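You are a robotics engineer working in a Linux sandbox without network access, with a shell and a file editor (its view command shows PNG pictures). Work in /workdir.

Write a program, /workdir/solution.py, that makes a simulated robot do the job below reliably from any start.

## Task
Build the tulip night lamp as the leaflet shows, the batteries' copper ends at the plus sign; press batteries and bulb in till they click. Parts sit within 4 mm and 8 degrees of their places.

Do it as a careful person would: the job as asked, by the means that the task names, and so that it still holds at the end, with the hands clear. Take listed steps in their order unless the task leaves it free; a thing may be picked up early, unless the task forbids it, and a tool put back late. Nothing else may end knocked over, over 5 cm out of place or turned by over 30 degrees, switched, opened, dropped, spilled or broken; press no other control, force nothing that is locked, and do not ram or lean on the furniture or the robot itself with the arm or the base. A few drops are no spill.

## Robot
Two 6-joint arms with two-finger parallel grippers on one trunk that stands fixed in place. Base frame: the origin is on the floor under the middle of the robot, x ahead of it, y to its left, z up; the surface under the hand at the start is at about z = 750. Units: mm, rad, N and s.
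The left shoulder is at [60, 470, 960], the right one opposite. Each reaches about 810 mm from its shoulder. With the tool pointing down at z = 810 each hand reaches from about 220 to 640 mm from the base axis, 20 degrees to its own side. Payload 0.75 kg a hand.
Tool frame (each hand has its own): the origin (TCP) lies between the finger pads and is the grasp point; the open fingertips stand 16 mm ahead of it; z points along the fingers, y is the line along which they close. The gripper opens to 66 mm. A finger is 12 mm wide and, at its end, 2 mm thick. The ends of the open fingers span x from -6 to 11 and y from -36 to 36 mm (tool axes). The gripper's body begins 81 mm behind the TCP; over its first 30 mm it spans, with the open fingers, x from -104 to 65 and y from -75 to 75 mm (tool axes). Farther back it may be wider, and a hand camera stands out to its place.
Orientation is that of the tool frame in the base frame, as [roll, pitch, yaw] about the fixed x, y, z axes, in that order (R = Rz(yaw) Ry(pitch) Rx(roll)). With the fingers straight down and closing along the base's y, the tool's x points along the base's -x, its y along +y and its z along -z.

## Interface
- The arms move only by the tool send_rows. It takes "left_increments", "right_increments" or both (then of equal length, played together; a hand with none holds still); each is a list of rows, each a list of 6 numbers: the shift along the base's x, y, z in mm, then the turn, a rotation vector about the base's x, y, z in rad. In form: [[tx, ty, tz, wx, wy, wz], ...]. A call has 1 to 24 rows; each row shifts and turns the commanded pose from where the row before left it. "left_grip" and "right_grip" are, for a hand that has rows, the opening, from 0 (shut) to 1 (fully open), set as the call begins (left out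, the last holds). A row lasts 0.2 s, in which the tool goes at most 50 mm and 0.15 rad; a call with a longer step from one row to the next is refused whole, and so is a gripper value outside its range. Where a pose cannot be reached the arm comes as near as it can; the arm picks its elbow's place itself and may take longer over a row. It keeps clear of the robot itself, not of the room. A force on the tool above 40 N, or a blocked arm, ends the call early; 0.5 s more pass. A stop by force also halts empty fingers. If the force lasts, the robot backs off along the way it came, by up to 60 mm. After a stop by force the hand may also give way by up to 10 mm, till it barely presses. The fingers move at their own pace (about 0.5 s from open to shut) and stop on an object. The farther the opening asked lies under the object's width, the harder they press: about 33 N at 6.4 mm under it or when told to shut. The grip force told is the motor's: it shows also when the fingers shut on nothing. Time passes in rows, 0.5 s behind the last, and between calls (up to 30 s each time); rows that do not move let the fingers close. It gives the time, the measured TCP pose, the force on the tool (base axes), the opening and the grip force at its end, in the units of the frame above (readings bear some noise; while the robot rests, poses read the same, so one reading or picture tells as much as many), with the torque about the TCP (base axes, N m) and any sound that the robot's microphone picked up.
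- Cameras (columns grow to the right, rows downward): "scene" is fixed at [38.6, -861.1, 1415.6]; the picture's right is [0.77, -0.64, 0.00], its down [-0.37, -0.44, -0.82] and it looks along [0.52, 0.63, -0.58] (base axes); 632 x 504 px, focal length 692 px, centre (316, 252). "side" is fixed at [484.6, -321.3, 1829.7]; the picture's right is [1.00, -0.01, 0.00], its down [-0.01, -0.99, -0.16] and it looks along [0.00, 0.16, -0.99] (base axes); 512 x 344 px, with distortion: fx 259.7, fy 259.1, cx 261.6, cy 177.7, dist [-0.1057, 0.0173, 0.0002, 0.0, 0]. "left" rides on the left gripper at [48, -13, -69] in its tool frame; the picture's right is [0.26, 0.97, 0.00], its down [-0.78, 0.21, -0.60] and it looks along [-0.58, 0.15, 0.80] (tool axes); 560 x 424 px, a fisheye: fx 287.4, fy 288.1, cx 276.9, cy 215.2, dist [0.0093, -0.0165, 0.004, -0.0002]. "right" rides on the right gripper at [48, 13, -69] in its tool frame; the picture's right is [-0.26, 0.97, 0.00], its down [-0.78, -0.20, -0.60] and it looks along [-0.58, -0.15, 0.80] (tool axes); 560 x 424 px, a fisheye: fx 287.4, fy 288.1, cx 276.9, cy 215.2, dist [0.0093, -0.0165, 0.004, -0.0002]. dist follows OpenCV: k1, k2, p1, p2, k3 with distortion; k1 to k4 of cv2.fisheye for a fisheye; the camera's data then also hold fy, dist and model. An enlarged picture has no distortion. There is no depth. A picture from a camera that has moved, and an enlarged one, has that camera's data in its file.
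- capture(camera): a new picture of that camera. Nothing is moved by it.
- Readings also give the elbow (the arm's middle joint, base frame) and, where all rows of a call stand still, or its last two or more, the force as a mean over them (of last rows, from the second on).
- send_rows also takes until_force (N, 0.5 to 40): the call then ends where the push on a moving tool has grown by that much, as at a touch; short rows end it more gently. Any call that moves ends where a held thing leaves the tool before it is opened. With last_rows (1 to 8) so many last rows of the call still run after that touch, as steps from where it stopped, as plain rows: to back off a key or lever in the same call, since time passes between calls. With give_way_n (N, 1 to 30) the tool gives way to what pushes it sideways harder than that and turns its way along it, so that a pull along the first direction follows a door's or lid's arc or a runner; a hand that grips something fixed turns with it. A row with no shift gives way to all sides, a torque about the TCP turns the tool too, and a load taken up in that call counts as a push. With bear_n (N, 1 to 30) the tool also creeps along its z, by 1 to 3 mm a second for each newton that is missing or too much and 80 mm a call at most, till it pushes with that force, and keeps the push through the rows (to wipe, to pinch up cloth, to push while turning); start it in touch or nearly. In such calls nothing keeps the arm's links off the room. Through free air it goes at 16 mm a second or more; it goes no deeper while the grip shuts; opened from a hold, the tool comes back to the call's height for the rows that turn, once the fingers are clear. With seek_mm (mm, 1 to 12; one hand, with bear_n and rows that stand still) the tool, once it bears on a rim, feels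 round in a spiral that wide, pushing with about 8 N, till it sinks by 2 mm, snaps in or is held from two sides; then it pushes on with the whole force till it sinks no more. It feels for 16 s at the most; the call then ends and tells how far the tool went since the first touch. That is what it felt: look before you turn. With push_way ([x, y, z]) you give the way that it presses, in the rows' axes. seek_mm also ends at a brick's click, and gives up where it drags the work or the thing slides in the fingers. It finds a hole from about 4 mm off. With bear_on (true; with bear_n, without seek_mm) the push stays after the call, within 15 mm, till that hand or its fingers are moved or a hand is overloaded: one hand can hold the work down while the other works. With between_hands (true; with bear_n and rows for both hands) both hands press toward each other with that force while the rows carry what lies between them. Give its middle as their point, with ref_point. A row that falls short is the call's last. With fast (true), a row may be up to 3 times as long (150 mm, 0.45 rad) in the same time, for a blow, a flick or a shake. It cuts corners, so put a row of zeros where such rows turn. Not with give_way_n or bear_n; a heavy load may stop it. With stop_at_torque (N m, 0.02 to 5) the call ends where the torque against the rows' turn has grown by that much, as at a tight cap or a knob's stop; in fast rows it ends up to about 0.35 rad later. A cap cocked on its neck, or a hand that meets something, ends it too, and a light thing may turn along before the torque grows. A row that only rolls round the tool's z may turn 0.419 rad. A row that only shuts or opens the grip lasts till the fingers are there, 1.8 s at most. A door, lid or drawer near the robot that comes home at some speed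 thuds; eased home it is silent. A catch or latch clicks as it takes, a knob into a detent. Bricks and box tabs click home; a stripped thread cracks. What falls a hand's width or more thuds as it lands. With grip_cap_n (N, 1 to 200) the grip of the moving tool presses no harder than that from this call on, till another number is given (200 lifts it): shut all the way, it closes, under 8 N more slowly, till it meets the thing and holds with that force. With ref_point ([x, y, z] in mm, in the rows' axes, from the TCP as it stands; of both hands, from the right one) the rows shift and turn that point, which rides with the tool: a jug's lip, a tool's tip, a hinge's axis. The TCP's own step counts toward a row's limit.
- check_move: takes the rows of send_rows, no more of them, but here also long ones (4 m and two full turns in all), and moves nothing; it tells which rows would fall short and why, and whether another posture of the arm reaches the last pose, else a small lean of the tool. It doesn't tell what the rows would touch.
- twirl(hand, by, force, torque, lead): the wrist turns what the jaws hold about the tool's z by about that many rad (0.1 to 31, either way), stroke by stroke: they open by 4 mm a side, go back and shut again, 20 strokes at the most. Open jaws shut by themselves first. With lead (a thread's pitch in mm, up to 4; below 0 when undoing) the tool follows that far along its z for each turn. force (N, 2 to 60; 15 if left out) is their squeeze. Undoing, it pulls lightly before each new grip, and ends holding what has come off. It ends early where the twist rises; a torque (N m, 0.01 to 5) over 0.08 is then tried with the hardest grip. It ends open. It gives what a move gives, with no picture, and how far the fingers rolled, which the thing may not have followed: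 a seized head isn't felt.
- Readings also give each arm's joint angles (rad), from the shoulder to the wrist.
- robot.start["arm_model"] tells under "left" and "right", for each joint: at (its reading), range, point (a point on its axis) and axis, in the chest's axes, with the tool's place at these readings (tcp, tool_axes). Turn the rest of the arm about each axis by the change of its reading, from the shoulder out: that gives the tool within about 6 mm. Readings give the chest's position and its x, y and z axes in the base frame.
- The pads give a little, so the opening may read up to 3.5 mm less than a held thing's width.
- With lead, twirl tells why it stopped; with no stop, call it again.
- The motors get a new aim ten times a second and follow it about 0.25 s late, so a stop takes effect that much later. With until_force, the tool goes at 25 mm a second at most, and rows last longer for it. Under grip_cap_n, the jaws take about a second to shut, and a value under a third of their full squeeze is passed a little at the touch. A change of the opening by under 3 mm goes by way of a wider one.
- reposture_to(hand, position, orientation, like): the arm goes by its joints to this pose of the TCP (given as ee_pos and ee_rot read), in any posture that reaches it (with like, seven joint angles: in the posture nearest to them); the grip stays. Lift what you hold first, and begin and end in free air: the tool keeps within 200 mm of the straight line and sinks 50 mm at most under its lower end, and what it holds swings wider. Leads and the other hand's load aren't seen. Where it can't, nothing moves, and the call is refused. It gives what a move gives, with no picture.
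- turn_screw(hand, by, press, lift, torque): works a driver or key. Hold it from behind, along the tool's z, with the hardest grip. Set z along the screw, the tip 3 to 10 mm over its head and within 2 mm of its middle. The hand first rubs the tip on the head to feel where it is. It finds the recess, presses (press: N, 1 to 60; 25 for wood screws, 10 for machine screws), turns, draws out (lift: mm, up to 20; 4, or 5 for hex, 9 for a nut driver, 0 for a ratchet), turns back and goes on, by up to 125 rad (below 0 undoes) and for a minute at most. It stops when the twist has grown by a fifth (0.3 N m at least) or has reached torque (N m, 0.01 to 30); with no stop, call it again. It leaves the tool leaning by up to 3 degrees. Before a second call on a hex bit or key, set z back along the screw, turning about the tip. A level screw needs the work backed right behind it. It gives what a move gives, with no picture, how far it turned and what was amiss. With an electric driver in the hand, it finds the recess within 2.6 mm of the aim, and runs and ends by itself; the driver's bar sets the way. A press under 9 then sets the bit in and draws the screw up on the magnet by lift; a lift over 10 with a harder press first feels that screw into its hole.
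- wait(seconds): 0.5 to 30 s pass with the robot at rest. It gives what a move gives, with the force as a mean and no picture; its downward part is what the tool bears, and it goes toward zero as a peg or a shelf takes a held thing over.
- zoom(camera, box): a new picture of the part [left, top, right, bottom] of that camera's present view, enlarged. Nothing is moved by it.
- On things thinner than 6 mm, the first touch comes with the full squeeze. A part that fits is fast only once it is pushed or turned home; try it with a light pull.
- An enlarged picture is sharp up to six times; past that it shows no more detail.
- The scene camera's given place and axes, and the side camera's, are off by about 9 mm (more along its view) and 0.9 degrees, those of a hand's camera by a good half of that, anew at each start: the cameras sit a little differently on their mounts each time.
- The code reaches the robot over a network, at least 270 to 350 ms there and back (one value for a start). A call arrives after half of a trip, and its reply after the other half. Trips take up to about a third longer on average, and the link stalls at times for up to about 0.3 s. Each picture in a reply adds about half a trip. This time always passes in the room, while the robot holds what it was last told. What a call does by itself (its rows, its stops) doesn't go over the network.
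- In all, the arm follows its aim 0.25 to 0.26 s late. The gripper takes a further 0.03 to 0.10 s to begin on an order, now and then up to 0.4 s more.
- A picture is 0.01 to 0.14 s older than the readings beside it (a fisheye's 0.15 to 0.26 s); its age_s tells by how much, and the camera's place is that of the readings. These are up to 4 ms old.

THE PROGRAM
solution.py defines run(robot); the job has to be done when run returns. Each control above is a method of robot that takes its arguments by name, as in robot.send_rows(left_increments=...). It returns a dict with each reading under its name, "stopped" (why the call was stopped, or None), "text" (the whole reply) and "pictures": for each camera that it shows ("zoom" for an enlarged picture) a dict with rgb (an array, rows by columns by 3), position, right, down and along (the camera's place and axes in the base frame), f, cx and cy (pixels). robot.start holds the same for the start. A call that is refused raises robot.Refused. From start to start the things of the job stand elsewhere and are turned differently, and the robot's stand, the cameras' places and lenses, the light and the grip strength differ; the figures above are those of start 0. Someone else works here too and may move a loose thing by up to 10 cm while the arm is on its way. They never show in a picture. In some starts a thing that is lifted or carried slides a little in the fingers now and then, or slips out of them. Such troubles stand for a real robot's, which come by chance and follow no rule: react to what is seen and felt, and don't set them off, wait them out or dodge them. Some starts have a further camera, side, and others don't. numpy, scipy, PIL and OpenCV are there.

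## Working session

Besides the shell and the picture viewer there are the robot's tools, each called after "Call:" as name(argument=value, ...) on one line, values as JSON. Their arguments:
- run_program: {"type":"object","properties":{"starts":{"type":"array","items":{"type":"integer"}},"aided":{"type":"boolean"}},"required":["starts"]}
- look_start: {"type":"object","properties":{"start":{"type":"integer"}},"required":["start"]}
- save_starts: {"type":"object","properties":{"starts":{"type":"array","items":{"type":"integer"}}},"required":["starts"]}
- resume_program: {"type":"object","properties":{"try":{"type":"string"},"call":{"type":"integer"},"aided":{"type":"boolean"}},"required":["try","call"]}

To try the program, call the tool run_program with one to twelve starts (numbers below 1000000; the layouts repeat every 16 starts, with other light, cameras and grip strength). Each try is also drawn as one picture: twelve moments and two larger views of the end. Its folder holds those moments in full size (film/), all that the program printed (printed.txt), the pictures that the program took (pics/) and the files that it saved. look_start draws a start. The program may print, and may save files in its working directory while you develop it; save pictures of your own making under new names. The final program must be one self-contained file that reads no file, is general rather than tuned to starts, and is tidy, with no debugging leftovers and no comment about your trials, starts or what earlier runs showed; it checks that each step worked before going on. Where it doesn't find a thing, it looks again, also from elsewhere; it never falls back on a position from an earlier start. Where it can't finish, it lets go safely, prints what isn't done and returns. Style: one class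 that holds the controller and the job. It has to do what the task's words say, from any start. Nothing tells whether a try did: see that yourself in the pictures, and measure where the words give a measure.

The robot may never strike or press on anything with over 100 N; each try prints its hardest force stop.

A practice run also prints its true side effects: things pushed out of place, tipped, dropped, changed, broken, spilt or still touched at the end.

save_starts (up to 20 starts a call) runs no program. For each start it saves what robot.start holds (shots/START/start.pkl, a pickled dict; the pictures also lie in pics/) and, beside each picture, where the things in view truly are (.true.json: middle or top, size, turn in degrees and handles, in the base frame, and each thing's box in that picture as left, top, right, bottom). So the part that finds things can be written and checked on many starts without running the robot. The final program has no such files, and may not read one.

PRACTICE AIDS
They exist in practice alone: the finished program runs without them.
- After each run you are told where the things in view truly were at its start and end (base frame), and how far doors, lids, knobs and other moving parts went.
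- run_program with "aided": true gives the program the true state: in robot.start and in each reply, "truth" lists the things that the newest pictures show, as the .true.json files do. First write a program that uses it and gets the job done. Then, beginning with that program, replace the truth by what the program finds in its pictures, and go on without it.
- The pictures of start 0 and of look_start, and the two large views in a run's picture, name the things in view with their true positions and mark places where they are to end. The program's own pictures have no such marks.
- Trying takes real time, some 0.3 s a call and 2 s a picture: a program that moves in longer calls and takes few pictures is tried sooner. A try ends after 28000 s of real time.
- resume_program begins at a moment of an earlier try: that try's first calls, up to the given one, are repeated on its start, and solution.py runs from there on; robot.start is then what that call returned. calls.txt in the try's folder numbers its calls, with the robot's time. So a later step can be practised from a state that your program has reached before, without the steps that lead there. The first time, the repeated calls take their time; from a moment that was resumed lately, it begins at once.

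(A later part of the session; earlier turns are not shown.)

```bash
cd /workdir; sed -n 255,680p src/f_job.py
```

```text
            self.travel(arm, pose(DOWN, (290, arm.shoulder[1] * .92, 1075)))
            arm.parked = True

    # ------------------------------------------------------------ looking

    def look(self, arm, points=None, margin=0.):
        """A view from a hand's camera: the whole of it, or enlarged on some points and a margin around them."""
        view = Record(arm=arm, q=arm.q, lens=arm.lens, T=self.tool(arm) @ self.mount(arm), tints={},
                      mask=finger_mask(arm.lens, self.mount(arm), arm.gap, arm.size))
        if points is None:
            picture = self.robot.capture(camera=arm.name)['pictures'][arm.name]
        else:
            size = np.array(arm.size[::-1])
            pixels = np.clip(pixels_of(view, points), 0, size)
            spare = arm.lens.f[0] * margin / norm(points.mean(0) - view.T[:3, 3])
            half = np.clip(np.ptp(pixels, axis=0).max() / 2 + spare, 46, 180)
            centre = np.clip((pixels.min(0) + pixels.max(0)) / 2, half, size - half)
            corners = [int(c) for c in np.r_[centre - half, centre + half]]
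            picture = self.robot.zoom(camera=arm.name, box=corners)['pictures']['zoom']
            view.lens = lens_of(picture)
            grid = np.stack(np.meshgrid(*(np.arange(n) for n in picture['rgb'].shape[1::-1])), -1)
            view.mask = sample(view.mask, project(arm.lens, rays_of(view, grid) @ view.T[:3, :3]))
        view.tone = cv2.GaussianBlur(picture['rgb'] * arm.gains, (0, 0), .6)
        self.trace('look', view)
        return view

    def look_at(self, arm, things, margin):
        return self.look(arm, np.vstack([apply(thing.T, thing.shape.hull) for thing in things]), margin)

    def hiding(self, thing=None):
        """The shapes that may hide a thing."""
        for arm in self.arms:
            if arm.load:
                arm.load.T = self.tool(arm) @ arm.held
        return [(other.shape, other.T) for other in self.things
                if other is not thing and other.kind not in ('stand', 'unseen')]

    def vantages(self, arm, point, near, far, aside=0.):
        """Free postures from which the camera sees the point past the fingers, each with its strain and its ray."""
        mount, found = self.mount(arm), []
        heading = np.arctan2(*(point - arm.shoulder)[1::-1])
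        ranges = [(-2.6, 2.6), (-.5, 1.), (-.4, .4), (-aside, aside), (-.4 - aside / 4, -.35), (near, far)]
        for yaw, tilt, lean, across, down, reach in self.random.uniform(*np.transpose(ranges), (700, 6)):
            R = rot(Z * (heading + yaw)) @ rot([lean, -tilt, 0]) @ DOWN
            ray = R @ mount[:3, :3] @ unit(np.array([across, down, 1]))
            if ray[2] < -.5:
                found.append(Record(T=pose(R, point - reach * ray - R @ mount[:3, 3]), ray=ray, reach=reach))
        tools = np.array([v.T for v in found])
        for v, q, cost in zip(found, inverse(arm.shoulder, tools), strain(arm.shoulder, tools)):
            v.q, v.cost = q, cost
        return [v for v, gap in zip(found, self.clearance(arm, tools, OPEN)) if gap > 20 and v.cost < 4]

    def survey(self, arms):
        """Yields whole views of the table from above; each further round strays more from the usual lookouts."""
        for stray, arm in product((0, .5, 1), arms):
            self.park(arm.other)
            lookouts = sorted(LOOKOUTS[arm.name], key=lambda y: abs(y - self.tool(arm)[1, 3]))
            for y, tilt in product(lookouts, (0, .33, .66)):
                x, across, yaw = self.random.uniform(-1, 1, 3) * stray * (40, 80, .8)
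                R = rot(Z * (.2 * np.arctan2(y - arm.shoulder[1], 240) + yaw)) @ rot(-Y * tilt) @ DOWN
                self.travel(arm, pose(R, (310 + 100 * tilt + x, y + across, 1075)), gap=4)
                yield self.look(arm)

    def detect(self, view, kind, thing=None):
        """Looks closely at the likeliest unexplained patches of a kind's colour; gives the best that is one.

        A part that has gone astray may rest in any way, and on top of something.
        """
        shape, others, results = SHAPES[kind], self.hiding(thing), []
        (colour, radius, patch), astray = shape.sign, thing is not None and kind in STOCK and not self.built(thing)
        for level, (rest, headings) in product((0, 26, 52), shape.rests) if astray else [(0, shape.rests[0])]:
            offset = apply(rest, patch)
            places = [place for place in patches(view, colour, radius, TABLE + level + offset[2])
                      if unexplained(view, place, colour, others)
                      and (not level or room(np.r_[place, shape.radius], self.besides(thing), 0, 1) < 0)]
            for place in places[:3]:
                starts = [pose(p=place) @ turn @ shifted(rest, -offset) for turn in spins(headings)]
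                close = self.look(view.arm, np.vstack([apply(T, shape.hull) for T in starts]), 12 + 12 * astray)
                result = recognise(close, shape, starts, 12 + radius / 4, others, [8, 8, 8, .07, .07, .15],
                                   astray or abs(rest[2, 2]) < .7)
                self.trace('fit', 'detect', new_thing(kind, starts[0]), result)
                buried = kind in STOCK and apply(result.T, shape.hull)[:, 2].min() < TABLE - 14
                if result.share > SURE and not buried:
                    results.append(result)
                    if result.share > .8 or not astray:
                        return result
        return max(results, key=lambda result: result.share, default=None)

    # ------------------------------------------------------------ calibration

    def camera(self, arm, q, error):
        return forward(SHOULDERS[arm.name] + error[12:], q + error[:6]) @ arm.mount @ twist(error[6:12])

    def mismatch(self, sighting, error, T):
        return sighting.weight @ untwist(inv(self.camera(sighting.arm, sighting.q, error) @ sighting.seen) @ T)

    def adjust(self):
        """Solves for both arms' joint offsets, camera mounts and shoulders, and for the landmarks' places."""
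        marks = list({id(s.mark): s.mark for s in self.sightings}.values())

        def unpack(x):
            errors = {arm.name: error for arm, error in zip(self.arms, x[:30].reshape(2, 15) * ERROR_SPREADS)}
            return errors, {id(mark): shifted(spin(yaw), (a, b, TABLE))
                            for mark, (a, b, yaw) in zip(marks, x[30:].reshape(-1, 3))}

        def residuals(x):
            errors, places = unpack(x)
            return np.concatenate([x[:30]] + [self.mismatch(s, errors[s.arm.name], places[id(s.mark)])
                                              for s in self.sightings])

        start = [arm.error / ERROR_SPREADS for arm in self.arms] + [np.r_[m.T[:2, 3], yaw_of(m.T)] for m in marks]
        solved = least_squares(residuals, np.concatenate(start), method='lm', ftol=1e-4)
        errors, places = unpack(solved.x)
        for arm in self.arms:
            arm.error = errors[arm.name]
            arm.shoulder = SHOULDERS[arm.name] + arm.error[12:]
        for mark in marks:
            mark.T = places[id(mark)]
        self.discord = 2 * solved.cost

    def note_sighting(self, thing, result):
        """Adds a sighting; if it contradicts the arm's earlier ones of that landmark, it replaces them."""
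        view, noise = result.view, result.doubt + np.diag([.4] * 3 + [.003] * 3) ** 2
        sighting = Record(arm=view.arm, q=view.q, kind=thing.kind, mark=thing.mark, seen=inv(view.T) @ result.T,
                          weight=np.linalg.cholesky(inv(noise)).T)
        before = self.discord
        self.sightings.append(sighting)
        self.adjust()
        self.trace('sighting', self.discord - before)
        if self.discord > before + 25:
            self.sightings = [s for s in self.sightings if s.arm is not view.arm or s.kind != thing.kind] + [sighting]
            sighting.mark = thing.mark = Record(T=result.T)
            self.adjust()
        thing.T = thing.mark.T

    def sensitivity(self, arm, q, T):
        """How a sighting of a landmark at T changes with each of the arm's errors and with the landmark's place."""
        sighting = Record(arm=arm, q=q, seen=inv(self.camera(arm, q, arm.error)) @ T, weight=np.diag([2.] * 3 + [200.] * 3))
        return np.array([self.mismatch(sighting, arm.error + d * ERROR_SPREADS * 1e-3, T) * 1e3 for d in np.eye(15)[:12]]
                        + [sighting.weight[i] * size for i, size in ((0, 100), (1, 100), (5, 1))]).T

    def landmark(self, arm, kind):
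        """Finds a large thing before the arm is calibrated."""
        for view in self.survey([arm]):
            result = self.detect(view, kind)
            if result:
                thing = new_thing(kind, result.T)
                thing.mark = Record(T=result.T)
                self.note_sighting(thing, result)
                return thing
        raise RuntimeError(f'the {kind} was not found')

    def calibrate(self, arm, thing, count):
        """Looks at a landmark from the postures that tell most about the arm's errors."""
        for _ in range(count + 7):
            rates = [self.sensitivity(arm, s.q, s.mark.T) for s in self.sightings if s.arm is arm]
            doubt = inv(np.eye(15) + sum(J.T @ J for J in rates))
            options = [v for v in self.vantages(arm, thing.T[:3, 3], 230, 450, .5)
                       if thing.T[0, 3] + v.ray[0] * 90 / v.ray[2] > 270]
            for v in options:
                J = self.sensitivity(arm, v.q - arm.error[:6], thing.T)
                v.spread = J @ doubt @ J.T
                v.worth = np.linalg.slogdet(np.eye(6) + v.spread)[1] - .6 * abs(v.q - self.joints(arm)).max()
            if not options:
                return
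            best = max(options, key=lambda v: v.worth)
            fresh = not any(s.arm is arm and s.mark is thing.mark for s in self.sightings)
            error = np.clip(np.sqrt(np.trace(best.spread[:3, :3])), 25 if fresh else 8, 45)
            self.travel(arm, best.T)
            view, spreads = self.look_at(arm, [thing], error), [error] * 3 + [error / 200] * 3
            result = recognise(view, thing.shape, [thing.T], error, [], spreads)
            self.trace('fit', 'cal', thing, result)
            if result.share < SURE:
                result = self.detect(self.look(arm), thing.kind)
            if result:
                self.note_sighting(thing, result)
            if sum(s.arm is arm and s.mark is thing.mark for s in self.sightings) >= count:
                return

    # ------------------------------------------------------------ finding things

    def take_stock(self):
        """Calibrates both arms and finds everything on the table."""
        right, left = self.arms
        self.foot = self.landmark(right, 'foot')
        self.calibrate(right, self.foot, 6)
        self.board = self.landmark(left, 'board')
        self.calibrate(left, self.board, 4)
        self.calibrate(left, self.foot, 2)
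        self.board.T = self.board.mark.T
        leaflet, scores = new_thing('leaflet', LEAFLET_PLACES[0]), 0
        self.lamp = [self.foot]
        self.things += [self.foot, self.board, leaflet] + [new_thing('tulip', self.board.T @ pose(p=p)) for p in RACK]
        for view in self.survey([left, right]):
            scores += likeness(coarser(view, leaflet.T[:3, 3], 4), leaflet.shape, LEAFLET_PLACES, 10)
            leaflet.T = LEAFLET_PLACES[np.argmax(scores)]
            for kind in STOCK:
                while kind in self.missing() and (result := self.detect(view, kind)):
                    self.things.append(new_thing(kind, result.T))
            if not self.missing():
                break
        else:
            raise RuntimeError('not found: ' + ', '.join(self.missing()))
        self.things = [thing for thing in self.things if thing.kind != 'unseen']
        self.floor = TABLE + 12
        self.find(self.foot)

    def of_kind(self, kind):
        return [thing for thing in self.things if thing.kind == kind]

    def missing(self):
        return [kind for kind, count in STOCK.items() if len(self.of_kind(kind)) < count]

    def put(self, thing, T):
        """Notes a thing's pose, with the least turn that its symmetry allows; the parts of the lamp keep together."""
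        T = max(T @ np.array(spins(thing.shape.turns)), key=lambda P: (P * thing.T)[:3, :3].sum())
        change = T @ inv(thing.T)
        for part in self.lamp if self.built(thing) else [thing]:
            part.T = change @ part.T

    def built(self, thing):
        return any(thing is part for part in self.lamp)

    def track(self, view, thing, error):
        """Refines the pose of a thing that is about where it was; tells whether it is, or None if in doubt."""
        spreads = ON_TABLE if self.built(thing) else LOOSE
        result = fit([view] + thing.views, thing.shape, thing.T, error, spreads, self.hiding(thing))
        self.trace('fit', 'track', thing, result)
        if result.share > FAIR:
            self.put(thing, result.T)
            return True
        return False if result.share < GONE and result.count > 25 else None

    def face(self, thing):
        """Brings a free camera close over a thing, with a clear line of sight from a new side."""
        point, options = middle_of(thing), []
        near, steep = 110 + thing.shape.radius, {'foot': .97, 'tulip': .7}.get(thing.kind, .85)
        for far, arm in product((90, 260), [arm for arm in self.arms if arm.load is None]):
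            for v in self.vantages(arm, point, near, near + far) if far == 90 or not options else []:
                line = point - v.ray * np.linspace(thing.shape.radius, v.reach, 16)[:, None]
                hidden = room(np.c_[line, np.linspace(.6 * thing.shape.radius, 5, 16)], self.besides(thing), 0).min() < 0
                stale = sum(5 * max(0, .9 - angle(v.ray, point - view.T[:3, 3])) + (view.arm is not arm)
                            for view in thing.views)
                effort = .3 * v.cost + .4 * abs(v.q - self.joints(arm)).max() + arm.parked + (arm.name == 'left')
                options.append((effort + 6 * abs(v.ray[2] + steep) + 4 * hidden + stale + v.reach / 100, arm, v))
        if not options:
            raise RuntimeError(f'the {thing.kind} is out of sight')
        _, arm, best = min(options, key=lambda option: option[0])
        self.park(arm.other)
        self.travel(arm, best.T, gap=OPEN)
        return arm

    def find(self, thing):
        """Makes sure where a thing is, a slim one from two sides, and searches the table if it is not there."""
        for attempt in range(6):
            thing.views = []
            view = self.look_at(self.face(thing), [thing], 20)
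            result = recognise(view, thing.shape, [thing.T], 12, self.hiding(thing), LOOSE, not self.built(thing))
            self.trace('fit', 'find', thing, result)
            if result.share > SURE - .04 * attempt:
                self.put(thing, result.T)
                if np.ptp(thing.shape.hull[:, 0]) > 50:
                    return
                thing.views = [view]
                view = self.look_at(self.face(thing), [thing], 14)
                if self.track(view, thing, 8):
                    return thing.views.append(view)
            result = self.detect(self.look(view.arm), thing.kind, thing)
            if attempt and not result:
                free = [arm for arm in self.arms if arm.load is None]
                result = next(filter(None, (self.detect(view, thing.kind, thing) for view in self.survey(free))), None)
            if result:
                self.put(thing, result.T)
        raise RuntimeError(f'the {thing.kind} was lost')

    def find_lamp(self, busy):
        """Has the other arm find the foot anew, and then the dome or else the deck, whose holes tell the heading."""
        self.park(busy)
        self.find(self.foot)
        for part in [part for part in self.lamp if part.kind in ('deck', 'dome')][-1:]:
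            self.find(part)
        self.park(busy.other)

    # ------------------------------------------------------------ planning a move

    def ease(self, thing, T, height, skew=0.):
        """For each arm and hold: its cost with the part at T and height mm above, the tool's pose and the opening.

        With a skew, the fingers come down askew around a lying part and turn it as they close.
        """
        ways, things = HANDLING[thing.kind].holds, self.besides(thing)
        if thing.shape.turns == ROUND:
            T = pose(frame(T[:3, 2], Z + .01 * X), T[:3, 3])
        poses = T @ pose(rot(X * skew), ways[0].point) @ pose(p=-ways[0].point) @ np.array(spins(thing.shape.turns))
        tools = (poses @ np.array([hold.T for hold in ways])[:, None]).reshape(-1, 4, 4)
        gaps = [min(OPEN, hold.gap + 32 * abs(np.tan(skew))) for hold in ways]
        found = []
        for arm in self.arms:
            costs = strain(arm.shoulder, tools) + strain(arm.shoulder, shifted(tools, Z * height)) + 8 * abs(skew)
            costs[(tools[:, 2, 2] > .05) | (abs(tools[:, 2, 1]) > .45)] = np.inf
            usable = np.flatnonzero(costs < np.inf)
            if len(usable):
                own = np.array([gripper(arm.name, round(gap)) for gap in gaps])[usable // len(poses)]
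                balls = arm_balls(arm.shoulder, tools[usable], own)
                sizes = balls[..., 3]
                costs[usable] += 3 * np.maximum(0, .2 * sizes - room(balls, things, enough=10)).max(1)
                costs[usable] += 4 * np.max([np.maximum(0, 1 - room(balls + (0, 0, lift, 0), things) / (3 + .6 * sizes))
                                             for lift in (4, 35)], (0, 2)) ** 2
            for hold, gap, row, options in zip(ways, gaps, costs.reshape(len(ways), -1), tools.reshape(len(ways), -1, 4, 4)):
                cost = row.min() + sum(plan.arm is arm and plan.hold is hold for plan in thing.failures)
                found.append(Record(arm=arm, hold=hold, gap=gap, cost=cost, tool=options[row.argmin()]))
        return found

    def free_spots(self, thing):
        """Yields spots of the table or the board with room for a part: four for both arms, then two for the right."""
        edge = min(apply(large.T, large.shape.hull)[:, 0].min() for large in (self.foot, self.board))
        extent = norm(apply(resting(thing)[-1], thing.shape.hull)[:, :2], axis=1).max()
        grid = np.stack(np.broadcast_arrays(np.arange(edge - 9, 595, 3)[:, None], np.arange(-333, 334, 3), TABLE), -1)
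        grid[..., 2] += 8 * (abs(apply(inv(self.board.T), grid)[..., :2]) < (115, 80)).all(-1)
        free = room(np.insert(grid + 3 * Z, 3, 0, -1), self.besides(thing), 0, 3) > 1
        spare = 3 * distance_transform_edt(np.pad(free, 1))[1:-1:2, 1:-1:2] - extent
        spots, spare = grid[::2, ::2][spare > 4], spare[spare > 4]
        tall = room(np.insert(spots + 95 * Z, 3, 0, -1), self.besides(thing), 0, 160)
        right, left = (norm(spots[:, :2] - SHOULDERS[arm.name][:2], axis=1) for arm in self.arms)
        shared = .7 * np.minimum(tall, 110) - np.maximum(np.maximum(right, left), 560)
        merit = 3 * np.minimum(spare, 12)
        for handiness in [shared] * 4 + [tall - np.maximum(right, 420)] * 2:
            spot = spots[np.argmax(merit + handiness)]
            yield spot
            merit[norm(spots - spot, axis=1) < 60] -= 1000

    def stopovers(self, thing):
        """Poses in which a part could rest on the free spots."""
        return [shifted(turn @ rest, spot) for rest in resting(thing) for spot in self.free_spots(thing)
                for turn in spins(6)]

    def choose(self, thing, goal, taking=None):
        """How to move a part next: straight to its goal, or first to a stopover if that is much easier.

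        Ways of taking it that are given are good for the move to a stopover only. A stopover at which the ring is
        not yet upright is rated by the holds that turn it further.
        """
        style = HANDLING[thing.kind]

        def plan(taking, placing, final, extra=0.):
            a, b = min(zip(taking, placing), key=lambda pair: pair[0].cost + pair[1].cost + pair[0].hold.cost)
            return Record(arm=a.arm, hold=a.hold, gap=a.gap, cost=a.cost + b.cost + a.hold.cost + extra, final=final,
                          grasp=inv(thing.T) @ a.tool, goal=b.tool @ inv(a.hold.T))

        here, placing = self.ease(thing, thing.T, style.reach_in + 25), self.ease(thing, goal, style.hover)
        best, taking = plan(here, placing, True), taking or here
        if best.cost < 6:
            return best
        if min(way.cost for way in taking) > 5 and not style.soft and abs(thing.T[2, 2]) < .5:
            askew = [self.ease(thing, thing.T, style.reach_in + 25, skew) for skew in (-1, -.7, -.35, .35, .7, 1)]
            taking = [min(ways, key=lambda way: way.cost) for ways in zip(taking, *askew)]
        least = min(way.cost for way in taking) + min(way.cost + way.hold.cost for way in placing) + 3
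        for via in self.stopovers(thing):
            if best.cost < least + 2:
                break
            there = self.ease(thing, via, style.hover)
            onward = plan(there, placing, True).cost
            if thing.kind == 'ring' and via[2, 2] < .5:
                onward = 15 * (1 - via[2, 2]) + min(way.cost for way in there if way.hold.T[2, 2] < -.9 * via[2, 2])
            best = min(best, plan(taking, there, False, onward + 3), key=lambda p: p.cost)
        return best

    # ------------------------------------------------------------ handling a part

    def grip(self, arm, style, gap):
        """Brings the fingers to an opening, and orders it anew if a stop by force has halted them."""
        stopped = self.send(arm, np.zeros((6, 6)), gap, grip_cap_n=style.squeeze)
        if stopped:
            self.send(arm, np.zeros((8, 6)), None if slipped(stopped) else gap)

    def take_hold(self, thing, plan):
        """Closes the fingers on a part; gives the things on which it stands, or None if it was not gripped.

        Fingers that are held up beside the part are narrowed and go on.
        """
        arm, hold, style = plan.arm, plan.hold, HANDLING[thing.kind]
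        before, pads = thing.T, apply(inv(hold.T), hold.point)
        self.park(arm.other)
        stopped = self.fly_in(arm, shifted(thing.T @ plan.grasp, Z * style.reach_in), 30, plan.gap)
        view = self.look_at(arm, [thing], 10)
        seen = not stopped and self.track(view, thing, 4)
        if not stopped and (seen is False or max(misplacement(thing.shape, thing.T, before)) > 10):
            return None
        bases = [other for other in self.besides(thing)
                 if room(np.r_[thing.T[:3, 3], 0], [other], 0) < 3 and self.track(view, other, 5)]
        goal = thing.T @ plan.grasp
        over = seen and self.glide(arm, shifted(goal, Z * style.reach_in), pads, 1.)
        left = self.sink(arm, goal, pads, 10) if over else np.inf
        if 3 < left < 8:
            self.send(arm, np.zeros((3, 6)), hold.width + 1.5)
            left = self.sink(arm, goal, pads, 10)
            self.trace('narrowed', left)
        if left < 3:
            thing.views = []
            self.grip(arm, style, hold.width * style.shut)
            if -3 < hold.width - arm.gap < style.give:
                held = inv(self.tool(arm)) @ goal @ inv(hold.T)
                arm.load, arm.held = thing, shifted(held, -Y * apply(held, hold.point)[1])
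                return bases
            self.send(arm, np.zeros((4, 6)), plan.gap)
        thing.failures.append(plan)
        self.rise(arm, 40)
        return None

    def pick(self, thing, plan):
        """Takes hold of a part and lifts it; tells whether it is in the hand."""
        arm, bases = plan.arm, self.take_hold(thing, plan)
        if bases is None:
            return False
        self.lift(arm, bases)
        self.aim(arm, plan.hold)
        if arm.load is None:
            thing.failures.append(plan)
            self.send(arm, np.zeros((4, 6)), plan.gap)
            self.rise(arm, 40)
        return arm.load is not None

    def set_right(self, thing, plan):
        """Presses home a part that stands loose in its seat, or turns one that is askew; tells whether it clicked."""
        arm, style = plan.arm, HANDLING[thing.kind]
        if self.take_hold(thing, plan) is None:
```

```bash
cd /workdir; cat src/c_parts.py src/e_reach.py; cat trace.py; cat x_ring3.py; cat t7.py
```

```text
# ---------------------------------------------------------------- the things on the table

ROUND = 36
PLUS = (35.3, 2.6, 10.7)
RACK = np.array([(x, 41, 8) for x in (-75, 0, 75)])
DECK_HOLES = [rot(Z * a) @ X * 20.1 for a in np.radians([90, 210, 330])]


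def solid(pieces, step=2., fuzz=0., turns=1, sign=None, rests=(), marks=(), headings=1):
    """A shape, and what tells it in a picture.

    step spaces the points of its outline and fuzz tells how ragged its pink edges are. It looks the same after
    each of so many turns about z. sign is the colour, radius and place of its most telling patch, rests are
    the ways it can lie on the table, each with the number of headings to try, and marks are coloured points
    that tell which of so many headings it has.
    """
    skin = []
    for part in pieces:
        sides = zip(part.corners, np.roll(part.corners, -1, 0))
        a, b = np.vstack([part.corners] + [spread(start, end, 15) for start, end in sides]).T
        if part.kind == 'lathe':
            skin += [apply(part.T @ turn, np.c_[a, 0 * a, b]) for turn in spins(12)]
        else:
            skin += [apply(part.T, np.c_[a, b, 0 * a + z]) for z in (0, part.height)]
    skin = np.vstack(skin)
    hull = skin[ConvexHull(skin).vertices]
    skin = skin[np.unique(np.round(skin / 8), axis=0, return_index=True)[1]]
    middle = (hull.min(0) + hull.max(0)) / 2
    return Record(pieces=pieces, step=step, fuzz=fuzz, turns=turns, sign=sign, rests=rests, marks=marks,
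                  headings=headings, skin=skin, hull=hull, middle=middle, squash=np.eye(3),
                  radius=norm(hull - middle, axis=1).max())


def squashed(shape, way, share):
    """The shape pressed together along a direction, to a share of its width."""
    return Record(**{**vars(shape), 'squash': np.eye(3) - (1 - share) * np.outer(way, way)})


def standing(height, headings):
    return pose(p=Z * height), headings


def lying(height, rise):
    return pose(frame([np.cos(rise), 0, np.sin(rise)], Z), Z * height), 24


def foot_wall(colour):
    rim = [(66, 2.5), (66, 40.8), (64, 43), (58.9, 43), (56.9, 41.4)]
    inside = [(56.9, 30), (52.5, 30), (52.5, 10.7), (0, 10.7), (0, 0), (63.5, 0)]
    return lathe([(r, z, colour) for r, z in rim] + [(r, z, None) for r, z in inside])


def foot_shape():
    pieces = [foot_wall('wood')]
    for y in (-21, 21):
        pieces.append(box((-26.1, y - 3.9, 10.7), (26.1, y + 3.9, 12.2), 'black'))
        for end in (-1, 1):
            pieces.append(box((26.1 * end, y - 7.2, 10.7), (28.9 * end, y + 7.2, 23.4), 'black'))
            pieces += [box((17.3 * end, y + 7.8 * side, 10.7), (22.7 * end, y + 9.9 * side, 20.9), 'black')
                       for side in (-1, 1)]
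    arm = np.array([(5.4, -2), (5.4, 2), (2, 2)])
    plus = np.vstack([arm @ rot(Z * k * np.pi / 2)[:2, :2].T for k in range(4)]) + PLUS[:2]
    strips = [(x, y, 12.2) for x in (-12, -4, 4, 12) for y in (-21, 21)]
    return solid(pieces + [prism(plus, 'red', .2, pose(p=Z * 10.7))], sign=('wood', 60, Z * 30),
                 rests=[standing(0, 1)], marks=[('black', strips), ('red', [PLUS] * 8)], headings=120)


def closed_foot_shape():
    """The foot once the deck hides its inside; its wood looks pale through the dome."""
    return solid([foot_wall('pale')], turns=ROUND, sign=('wood', 60, Z * 30), rests=[standing(0, 1)])


def board_shape():
    pegs = [box((x - 3, y - 2, 8), (x + 3, y + 2, 14), None) for x in (-91, -51, -17, 23) for y in (-41, -59)]
    pieces = [box((-120, -85, 0), (120, 85, 8), 'wood', False), box((-87, 29, 8), (87, 53, 28), 'wood'),
              box((73, -62, 8), (97, -38, 22), 'wood'), box((67, -10, 8), (83, 6, 16), None)]
    return solid(pieces + pegs, 4., sign=('wood', 95, Z * 8), rests=[standing(0, 24)],
                 marks=[('pink', [hole + 91 * Z for hole in RACK])], headings=2)


def leaflet_shape():
    slope = pose(frame([-.84, 0, .55], -Y))
    hem = piece('prism', [(-140, 0, 'white'), (140, 0, 'white'), (140, 120, None), (-140, 120, 'white')], slope, .5)
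    return solid([hem, prism([(2, 0), (243, 0), (243, 352), (232, 352)], None, 280, pose(rot(X * np.pi / 2), Y * 140))], 6.)


def deck_shape():
    body = lathe([(2.2, 0, None), (56.1, 0, 'green'), (56.1, 4, 'green'), (27.8, 4, 'green'), (27.8, 24, 'green'),
                  (27, 24, None), (26, 24, None), (26, 17, None), (14, 17, None), (14, 24, None), (13, 24, 'green'),
                  (7.2, 24, 'gold'), (4.5, 24, 'green'), (2.2, 20.7, 'hole')])
    bush = [(2.2, 17, None), (6, 17, None), (6, 24, None), (4.3, 24, 'green'), (2.2, 20.7, 'hole')]
    return solid([body] + [lathe(bush, pose(p=hole)) for hole in DECK_HOLES], turns=3, sign=('green', 50, Z * 10),
                 rests=[standing(4, 1)], marks=[('hole', [hole + Z * 21.5 for hole in DECK_HOLES])], headings=40)


def battery_shape():
    return solid([lathe([(0, -25, 'teal'), (6.7, -25, 'teal'), (7.05, -24.6, 'teal'), (7.05, 9.1, 'copper'),
                         (7.05, 23.2, 'copper'), (6.7, 23.6, 'any'), (0, 23.6, None)])],
                 1., turns=ROUND, sign=('teal', 10, Z * -8), rests=[lying(10, 0)])


def bulb_shape():
    return solid([lathe([(0, 0, 'gold'), (.9, 0, 'gold'), (2.05, 2, 'gold'), (2.05, 14.1, 'white'),
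                         (6.45, 14.1, 'white'), (6.45, 25.9, 'white'), (5.9, 25.9, 'cream'), (8, 31.5, 'cream'),
                         (8, 40.4, 'cream'), (5, 45.2, 'cream'), (0, 45.2, None)])],
                 1., turns=ROUND, sign=('cream', 8, Z * 35), rests=[lying(8, .09)])


def tulip_shape():
    head = [(3.9, 75), (8.8, 80), (11.3, 85), (12.4, 91), (11.2, 97), (9.8, 102), (8.2, 105)]
    stem = [(0, 0), (.6, 0), (1.95, 2.5), (1.95, 69)]
    return solid([lathe([(r, z, 'stem') for r, z in stem] + [(r, z, 'pink') for r, z in head] + [(0, 105, None)])],
                 1., 1.2, ROUND, sign=('pink', 13, Z * 91), rests=[standing(7, 1), lying(4, .11)])


def dome_shape():
    crown = [(55.5 * np.cos(a), 85.5 + 55.5 * np.sin(a), 'glass') for a in np.linspace(0, 1.08, 6)]
    return solid([lathe([(0, 0, None), (55.5, 0, 'glass')] + crown + [(15, 138.9, None), (0, 138.9, None)]),
                  lathe([(0, 139, 'wood'), (15, 139, 'wood'), (15, 142.7, 'wood'), (7.9, 142.7, 'wood'),
                         (7.9, 165.1, 'wood'), (5.8, 168, 'wood'), (0, 168, None)])],
                 turns=ROUND, sign=('knob', 13, Z * 150), rests=[(pose(rot(Y * .08), Z * 7), 8)])


def ring_shape():
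    a = np.arange(16) * np.pi / 8
    loops = [prism(np.c_[x + 10.65 * np.cos(a), 9 + 7.5 * np.sin(a)], 'pink', 12.05,
                   pose(rot(X * np.pi / 2), Y * -11.65)) for x in (-11.8, 11.8)]
    tube = lathe([(8.75, 0, 'pink'), (13.55, 0, 'pink'), (13.55, 14, 'pink'), (8.75, 14, 'pink')], merges=True)
    flipped, on_bow = pose(rot(X * np.pi), Z * 16), pose(rot(X * np.pi / 2), Z * 24)
    return solid([tube] + loops, 1., sign=('pink', 20, (0, -8, 10)),
                 rests=[standing(4, 24), (flipped, 24), (on_bow, 24)])


SHAPES = {'foot': foot_shape(), 'lamp': closed_foot_shape(), 'board': board_shape(), 'deck': deck_shape(),
          'battery': battery_shape(), 'bulb': bulb_shape(), 'tulip': tulip_shape(), 'dome': dome_shape(),
          'ring': ring_shape(), 'leaflet': leaflet_shape(),
          'stand': solid([box((-300, -560, 0), (190, 560, 835), None)]),
          'unseen': solid([box((620, -500, 0), (900, 500, 1150), None)])}

# ---------------------------------------------------------------- the gripper and the room around it

OPEN = 66.
FINGER = [np.array([(x, y, z) for z, across, through in sections for x in across for y in through], float)
          for sections in ([(16, (-5, 10), (0, 2.5)), (-32, (-21, 20), (5.5, 24)), (-54, (-26, 22), (8, 25))],
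                           [(-34, (0, 22), (5.5, 24)), (-42, (0, 28), (6, 25)), (-50, (0, 28), (7, 25)),
                            (-66, (-24, 21), (8, 25))])]


def blend(points, count):
    """Points along all straight lines between the given ones."""
    share = np.linspace(0, 1, count)[:, None, None, None]
    return (points[:, None] * share + points[None] * (1 - share)).reshape(-1, points.shape[1])


def finger_mask(lens, mount, gap, size):
    """The pixels of a hand's camera that its fingers or its lens's rim cover."""
    mask = np.ones(size, np.uint8)
    cv2.circle(mask, tuple(int(c) for c in lens.centre), 296, 0, -1)
    for corners, side in product(FINGER, (-1, 1)):
        pixels = project(lens, apply(inv(mount), blend((corners + Y * gap / 2) * (1, side, 1), 7)))
        cv2.fillConvexPoly(mask, cv2.convexHull(np.round(pixels).astype(np.int32)), 1)
    return cv2.dilate(mask, np.ones((5, 5), np.uint8)).astype(np.float32)


@lru_cache
def gripper(hand, gap):
    """Balls (x, y, z, radius) that fill the gripper, in the tool's axes."""
    finger = []
    for back in (1, 4, 8, 13, 20, 30, 42, 58, 76):
        inner, outer = .117 * back, min(2.2 + .47 * back, 26)
        r = (outer - inner) / 2
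        row = np.linspace(max(-5.5 - .29 * back, -25) + r, min(10.5 + .22 * back, 26) - r, 5 if back < 10 else 3)
        finger += [(x, gap / 2 + inner + r, 16 - back, r) for x in row]
    body = [(x, y, -92, 14) for x in (-10, 10) for y in range(-63, 64, 21)]
    body += [(x, y, z, 19) for x, z in ((-50, -116), (-72, -119), (-89, -109)) for y in (-10, 10)]
    body += [(x, 13 if hand == 'right' else -13, z, r) for x, z, r in ((51, -80, 16), (30, -87, 10))]
    body += [(-10, 0, -120, 32), (-6, 0, -160, 38), (0, 0, -200, 42)]
    return np.vstack([finger, np.array(finger) * (1, -1, 1, 1), body])


def arm_balls(shoulder, tools, balls):
    """For each tool pose, the tool's balls and those of the forearm, in the base frame."""
    q = inverse(shoulder, tools)
    elbows = shoulder + Rotation.from_euler('ZY', q[:, :2]).apply(UPPER_ARM)
    forearm = np.linspace(tools[:, :3, 3] - HAND * tools[:, :3, 2], elbows, 6, axis=1)[:, 1:]
    centres = np.concatenate([balls[..., :3] @ tools[:, :3, :3].swapaxes(1, 2) + tools[:, None, :3, 3], forearm], 1)
    sizes = np.c_[np.broadcast_to(balls[..., 3], (len(q), balls.shape[-2])), np.full((len(q), 5), 42)]
    return np.dstack([centres, sizes])


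def room(balls, things, floor=TABLE, enough=30.):
    """Each ball's gap to the floor and the things, as far as it is not more than enough."""
    centres, sizes = balls[..., :3].reshape(-1, 3), balls[..., 3].ravel()
    gaps = np.minimum(centres[:, 2] - sizes - floor, enough)
    for thing in things:
        hull = apply(thing.T, thing.shape.hull)
        close = np.flatnonzero(np.maximum(hull.min(0) - centres, centres - hull.max(0)).max(1) < gaps + sizes)
        local = apply(inv(thing.T), centres[close])
        for part in thing.shape.pieces if len(close) else []:
            near = norm(local - part.centre, axis=1) - part.radius < gaps[close] + sizes[close]
            gaps[close[near]] = np.minimum(gaps[close[near]], distance(part, local[near]) - sizes[close[near]])
    return gaps.reshape(balls.shape[:-1])


def strain(shoulder, T, leeway=0.):
    """How awkward a tool pose is for an arm; infinite means out of reach, by more than the leeway in rad."""
    q = inverse(shoulder, T)
    stretch = norm(T[..., :3, 3] - HAND * T[..., :3, 2] - shoulder, axis=-1)
    spare = np.minimum(q - LOWEST, HIGHEST - q)
    cost = ((np.maximum(0, stretch - 555) / 25) ** 2 + 2 * (np.maximum(0, 1 - spare / .35) ** 2).sum(-1)
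            + .1 * q[..., 3] ** 2 + .05 * q[..., 5] ** 2)
    return np.where((stretch > 595 + 100 * leeway) | (spare.min(-1) < -leeway), np.inf, cost)


def dead_band(shoulder, q):
    """How far each joint's aim runs ahead of it before it moves."""
    T, _, points = chain(shoulder, q)
    lever = np.hypot(*(points[3] + 80 * T[:3, 2] - shoulder)[:2])
    return np.array([3, 6 + lever / 52, 6.2, 3.8, 4, 2.6]) / 1000


def slant(shoulder, T):
    """A way down to a pose on which none of the three big joints rests: the joints' rates and the shift."""
    J = jacobian(shoulder, inverse(shoulder, T), T[:3, 3] - HAND * T[:3, 2])[:3, :3]
    levers = norm(J, axis=0)
    down = np.linalg.solve(J, -Z) * levers
    rates = np.where(down < -1e-6, -1, 1) * np.maximum(abs(down), .3) / levers
    return rates, J @ rates


def sweep(shoulder, vias, step):
    """Joint angles through the vias, setting off and stopping gently, with at most step mm from one to the next."""
    path = []
    for a, b in zip(vias, vias[1:]):
        poses = [forward(shoulder, q) for q in np.linspace(a, b, 7)]
        length = 6 * max(norm(step_between(A, B) * [1, 1, 1, 260, 260, 260]) for A, B in zip(poses, poses[1:]))
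        count = int(np.ceil(length / step)) + 2 if length > .1 else 0
        pace = np.minimum(np.minimum(np.arange(count), np.arange(count)[::-1]) + 1, 3)
        path += [a + (b - a) * share for share in np.cumsum(pace) / max(1, pace.sum())]
    return path


# ---------------------------------------------------------------- ways to hold the parts


def holds(width, point, depth, leans, openings=(12, 6), headings=(0,)):
    """Tool poses in a part's frame that pinch it at a point, so deep along the fingers.

    At a lean of 0 the fingers point down the part's axis; a positive lean lowers the camera. Each lean, in
    degrees, comes with its cost.
    """
    found = []
    for (lean, cost), (rank, opening), heading in product(leans.items(), enumerate(openings), headings):
        R = rot(Z * np.radians(heading)) @ rot(-Y * np.radians(lean)) @ DOWN
        found.append(Record(T=pose(R, point - R @ (2.5, 0, depth)), point=point, width=width,
                            gap=min(OPEN, width + opening), cost=cost + 1.5 * rank))
    return found


def handling(ways, reach_in, entry, hover, mouth=0, stop=-2, push=0, within=1., squeeze=200, shut=0., give=6,
             soft=False, catch=0):
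    """How a part is handled.

    The fingers go reach_in mm straight down around it. It is carried to its seat no lower than hover mm above it,
    begins to enclose other parts at the height mouth, goes straight down from the height entry and is aimed at
    the height stop. push is the most force its click may take, and it has to be within so many mm of the seat's
    axis. The fingers press with at most squeeze N and shut to a share of its width; the opening may then read
    give mm less than that width. A soft part is squashed. Within catch mm of its seat it is never drawn back.
    """
    return Record(holds=ways, reach_in=reach_in, entry=entry, hover=hover, mouth=mouth, stop=stop, push=push,
                  within=within, squeeze=squeeze, shut=shut, give=give, soft=soft, catch=catch)


STEEP_LEANS = (45, 14), (135, 14), (150, 12), (180, 10), (200, 11)


def battery_holds():
    return [hold for tilt, depth in ((0, 11), (15, 12), (30, 13.5), (45, 15))
            for hold in holds(14, Z * 0, depth, {lean + way * tilt: (tilt / 25) ** 2
                                                 for lean in (-90, 90) for way in (-1, 1)})]


def ring_holds():
    """The ring is pinched across its tube, beside the bow, or less well across tube and bow.

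    The steep leans serve to turn it over by way of its side.
    """
    usual = [hold for tilt, depth, cost in ((0, 9, 0), (15, 10.5, .2), (30, 12.5, 2))
             for width, y, headings, extra in ((26, 2.5, (90, 270), 0), (34, -4.5, (0, 180), 2.5))
             for hold in holds(width, np.array([0, y, 8]), depth, {-tilt: 1.5 * cost + extra, tilt: cost + extra},
                               (13, 7), headings)]
    return usual + [hold for (side, heading), (lean, depth) in product(((-1, 90), (1, 270)), STEEP_LEANS)
                    for hold in holds(26, Z * 7, depth, {side * lean: 9}, (11,), (heading,))]


STRADDLES = holds(16, Z * 15, 16, {0: 0, 12: .5, 24: 1.5}, (4,), range(0, 360, 20))
BULB_LEANS = {45: 1, 55: 0, 65: .2, 75: 1, 90: 1.5, 110: 1, 130: 2, -45: 4, -60: 3, -75: 2.5, -90: 1.5, -110: 1, -130: 2}
TULIP_LEANS = {0: .6, 15: .1, 25: 0, 33: .1, 40: .5, 48: 2.5, 57: 4, 70: 6}
HANDLING = {
    'battery': handling(battery_holds(), 14, 14, 45, push=30, within=.6),
    'deck': handling(holds(55.6, Z * 16, 10, {0: .3, 12: 0, 24: .5, 36: 2}, (11,), range(0, 120, 15)), 18, 16, 40),
    'bulb': handling(holds(16, Z * 35, 12.5, BULB_LEANS), 14, 17, 42, push=30),
    'tulip': handling(holds(25, Z * 91, 7, TULIP_LEANS, (11, 5)), 26, 26, 134, mouth=110,
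                      squeeze=12, give=17, soft=True),
    'dome': handling(holds(15.8, Z * 157, 7, {0: 1, 12: .3, 22: 0, 32: .4, 42: 1.5}, (20,)), 22, 12, 138,
                     mouth=114, within=1.2),
    'ring': handling(ring_holds(), 16, 28, 52, stop=2, within=.7, shut=.93, soft=True, catch=19),
}
import pickle, time, traceback
np.set_printoptions(precision=1,suppress=True,linewidth=200,legacy='1.25')
KIND={'wooden lamp foot':'foot','green moss deck':'deck','pink chenille tulip':'tulip','clear dome':'dome','pink bow ring':'ring','teal battery':'battery','plug-in bulb':'bulb','tulip board':'board'}
LOG=open('log.txt','w'); MAXFINDS=10; MAXSURVEY=26
DEG=np.array([1,1,1,57.3,57.3,57.3])
class Spy:
    def __init__(s,robot): s.r=robot; s.start=robot.start; s.Refused=robot.Refused; s.n=0; s.truth=robot.start.get('truth',[]); s.clock=0
    def __getattr__(s,k):
        def call(**a):
            r=getattr(s.r,k)(**a); s.n+=1; s.clock=r.get('clock',s.clock)
            if r.get('pictures') and 'truth' in r: s.truth=r['truth']
            return r
        return call
def drawn(r,i=0,size=360):
    v,e=r.scaled[i],r.edges[i]; k=max(1,int(900/v.tone.shape[0]))
    im=cv2.resize((255*(np.clip(v.tone,0,255)/255)**.8).astype(np.uint8),None,fx=k,fy=k,interpolation=cv2.INTER_CUBIC)
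    if e is None: return cv2.resize(im,(size,size))
    uv=pixels_of(v,apply(shifted(r.T,r.slips[i]),e.points))
    c=((uv.min(0)+uv.max(0))/2*k); q=max(np.ptp(uv,axis=0).max()*k*.7,30); z=size/2/q
    im=cv2.warpAffine(im,np.array([[z,0,size/2-c[0]*z],[0,z,size/2-c[1]*z]]),(size,size),flags=cv2.INTER_LINEAR)
    for p,g in zip(uv,e.good): cv2.circle(im,tuple(int(round(x)) for x in (((p+.5)*k-.5)-c)*z+size/2),1,(0,255,255) if g else (255,0,0),-1)
    return im
Base=LampBuilder
class Dev(Base):
    def __init__(s,robot):
        s.spy=Spy(robot); global RESUME; RESUME=None
        if robot.start['clock']>1:
            import glob
            q=np.r_[joints_read('right',robot.start),joints_read('left',robot.start)]
            c=[(np.abs(np.concatenate([a['q'] for a in pickle.load(open(f,'rb'))['arms']])-q).max(),-int(f.split('/')[3][:3]),f) for f in glob.glob('/workdir/runs/*/state_*.pkl') if int(f.split('/')[3][:3])>=15]
            RESUME=min(c,key=lambda x:(round(x[0],3),x[1]))[2]; print(RESUME,min(c)[0],file=LOG)
        if RESUME: s.spy.start=dict(robot.start,pictures=pickle.load(open('/workdir/shots/0/start.pkl','rb'))['pictures'])
        s.views=[]; s.k=0; Base.__init__(s,s.spy); Dev.me=s
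    def say(s,*a): print('[%d %.0fs]'%(s.spy.n,s.spy.clock),*a,flush=True,file=LOG)
    def versus(s,kind,T):
        c=apply(T,SHAPES[kind].middle); t=[t for t in s.spy.truth if KIND.get(t['name'])==kind.replace('lamp','foot')]
        if not t: return ''
        t=min(t,key=lambda t:np.linalg.norm(t['centre']-c)); return 'vs %s'%(c-t['centre'])
    def save(s,tag,r):
        s.k+=1; im=drawn(r); cv2.putText(im,'%d %s %.2f'%(s.spy.n,tag,r.share),(4,14),0,.5,(255,255,0)); cv2.imwrite('f%03d_%03d_%s.jpg'%(s.spy.n,s.k,tag.replace(' ','_')),im[...,::-1])
    def trace(s,tag,*a):
        if tag=='send':
            arm,rows=a; r=s.reply; rest=r['text']
            snd=[l for l in rest.split('\n') if 'heard' in l.lower()]
            if r['stopped'] or snd: s.say('  !',arm.name,str(r['stopped'])[:90],r.get('heard'),'F',np.array(r[arm.name+'_force']))
            if getattr(s,'loud',0): s.say('    mv',arm.name[0],np.sum(rows,0)*DEG,'->',s.tool(arm)[:3,3],'F',np.array(r[arm.name+'_force']),'gap %.1f'%arm.gap,'g%.1f'%r[arm.name+'_grip_force'])
        elif tag=='look':
            v=a[0]; s.views.append(dict(n=s.spy.n,hand=v.arm.name,q=v.q,T=v.T,gap=v.arm.gap,error=v.arm.error,truth=s.spy.truth,things=[(t.kind,t.T) for t in s.things],held=[(a.name,a.held) for a in s.arms if a.load]))
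        elif tag=='fit':
            why,t,r=a; s.say('fit',why,t.kind,'%.2f'%r.share,'moved',step_between(t.T,r.T)*DEG,s.versus(t.kind,r.T)); s.save(why+' '+t.kind,r)
        elif tag=='tip':
            if norm(a[0])>1.5: s.say(tag,a[0])
        elif tag=='landmark': s.say(tag,a[0],[('%.2f'%r.share,r.T[:3,3]) for r,v in a[1]])
        elif tag=='candidates':
            s.say(tag,a[0],[('%.2f'%r.share,apply(r.T,SHAPES[a[0]].middle)) for r in a[1]])
            for r in a[1][:STOCK.get(a[0],1)+1]: s.save('cand '+a[0],r)
        elif tag=='plan':
            t,p=a; s.say('plan',t.kind,t.T[:3,3],p.arm.name,'cost %.1f'%p.cost,'final' if p.final else 'via %s'%p.goal[:3,3],'lean %.0f'%np.degrees(np.arctan2(-p.hold.T[2,0],-p.hold.T[2,2])),'gap %.0f'%p.gap)
        else: s.say(tag,*[round(float(x),2) if isinstance(x,(float,np.floating)) else x for x in a])
    def take_stock(s):
        if RESUME: return s.restore()
        Base.take_stock(s)
        for a in s.arms: s.say(a.name,a.error*([57.3]*6+[1]*3+[57.3]*3+[1]*3))
        s.say('things',' '.join('%s%s'%(t.kind,t.T[:3,3].round()) for t in s.things)); s.say('cpu',time.process_time())
    def pick(s,*a):
        s.loud=1; r=Base.pick(s,*a); s.loud=0; s.say('picked',r); return r
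    def place(s,*a):
        s.loud=1; r=Base.place(s,*a); s.loud=0; s.say('placed',r); return r
    def install(s,t,*a):
        done=[d for d in getattr(s,'done',[]) if d.kind==t.kind]
        if done:
            s.done=[d for d in s.done if d is not done[0]]; s.lamp.append(done[0]); return
        s.dump(); s.finds=0; s.say('=== install',t.kind)
        return Base.install(s,t,*a)
    def find(s,t):
        s.finds=getattr(s,'finds',0)+1
        if s.finds>MAXFINDS: raise Exception('dev abort')
        return Base.find(s,t)
    def survey(s,arms):
        for v in Base.survey(s,arms):
            s.surveys=getattr(s,'surveys',0)+1
            if s.surveys>MAXSURVEY: raise Exception('dev abort')
            yield v
    def undone(s):
        traceback.print_exc(file=LOG); return Base.undone(s)
    def set_right(s,*a):
        s.loud=1; s.say('square up'); r=Base.set_right(s,*a); s.loud=0; return r
    def dump(s):
        pickle.dump(dict(arms=[{k:v for k,v in vars(a).items() if k not in('other','load')} for a in s.arms],rng=s.random,things=[(t.kind,t.T,([i for i,p in enumerate(s.lamp) if t is p]+[0])[0]) for t in s.things]),open('state_%03d.pkl'%s.spy.n,'wb'))
    def restore(s):
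        st=pickle.load(open(RESUME,'rb')); s.spy.n=int(RESUME[-7:-4]); s.random=st['rng']
        for a,d in zip(s.arms,st['arms']): vars(a).update(d)
        s.read(s.spy.start); s.things=[new_thing(k,T) for k,T,_ in st['things']]; s.foot=(s.of_kind('foot')+s.of_kind('lamp'))[0]; s.board=s.of_kind('board')[0]; s.lamp=[s.foot]; s.floor=TABLE+12
        s.foot.kind,s.foot.shape='foot',SHAPES['foot']
        s.done=[t for i,t in sorted(((x[2],t) for x,t in zip(st['things'],s.things) if x[2]),key=lambda p:p[0])]
LampBuilder=Dev
plain=run
def run(robot):
    try: plain(robot)
    except Exception: print(traceback.format_exc()[-60:]); traceback.print_exc(file=LOG)
    Dev.me.say('end cpu',time.process_time()); pickle.dump(Dev.me.views,open('views.pkl','wb'))
def place(s,t,plan,anchor):
    if t.kind=='ring' and anchor and getattr(s,'off',None) is not None:
        s.say('#### offset',s.off); plan.goal=plan.goal@pose(p=s.off); s.off=None
    s.loud=1; r=Base.place(s,t,plan,anchor); s.loud=0; s.say('placed',r); return r
def push_home(s,*a):
    s.loud=1; s.say('push home'); Base.push_home(s,*a); s.loud=0
def build(s):
    def offset(k):
        a=np.radians([90,270,60,240,120,300][(int(s.spy.start['left_ee_pos'][2]*10)+k)%6]); s.off=np.array([np.cos(a),np.sin(a),0])*(1.8,2.4,2.4)[k]
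    offset(0); Base.build(s)
    dome,ring=s.of_kind('dome')[0],s.of_kind('ring')[0]
    def truth(tag):
        s.look(s.arms[0]); s.say(tag,[(t['name'][:9],t['centre'],t['yaw'],t['tilt']) for t in s.spy.truth if 'ring' in t['name'] or 'clear dome' in t['name'] or 'foot' in t['name']])
    truth('result')
    for k in (1,):
        s.say('#### variant',k); s.finds=0; s.surveys=0; ring.failures=[]; s.lamp=[p for p in s.lamp if p is not ring]
        s.find(ring); p=s.choose(ring,dome.T@pose(p=Z*143)); s.trace('plan',ring,p); offset(k)
        if p.final and s.pick(ring,p) and s.place(ring,p,dome): ring.T=dome.T@pose(p=Z*143)
        s.off=None; s.install(ring,dome,pose(p=Z*143))
        truth('result')
Dev.build=build; Dev.place=place; Dev.push_home=push_home
import re,glob
for f in sorted(glob.glob('runs/0[12][01234789]_*/log.txt')):
    L=open(f).read().split('\n')
    for i,l in enumerate(L):
        if 'plan ring' in l:
            seg=[]
            for m in L[i+1:]:
                if 'plan ' in m or '=== ' in m: break
                seg.append(m)
            out=[]
            for j,m in enumerate(seg):
                g=re.search(r'gap ([\d.]+) g([-\d.]+)',m)
                if g and re.search(r'mv . \[0\. 0\. 0\. 0\. 0\. 0\.\]',m): out.append('%s/%s'%(g[1],g[2]))
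                if 'picked' in m:
                    gg=[re.search(r'gap ([\d.]+) g([-\d.]+)',x) for x in seg[:j]]; gg=[x for x in gg if x]
                    out.append('P' +('+ %s/%s'%(gg[-1][1],gg[-1][2]) if 'True' in m and gg else '-'))
                if 'sunk' in m: out.append('sunk'+m.split()[-1])
                if 'seated' in m: out.append('s'+'/'.join(m.split()[-3:-1]))
                if 'checked' in m: out.append('c'+'/'.join(m.split()[-3:]))
                if 'lost' in m: out.append('LOST')
                if 'DROP' in m: out.append('DROP')
                if '## offset' in m: out.append('OFFS')
            print(f[5:8]+':'+f.split('start')[1].split('/')[0],l.split('cost')[1].replace('final ','').replace('lean','l').replace('gap','g')[:40],' '.join(out)[:130])
```

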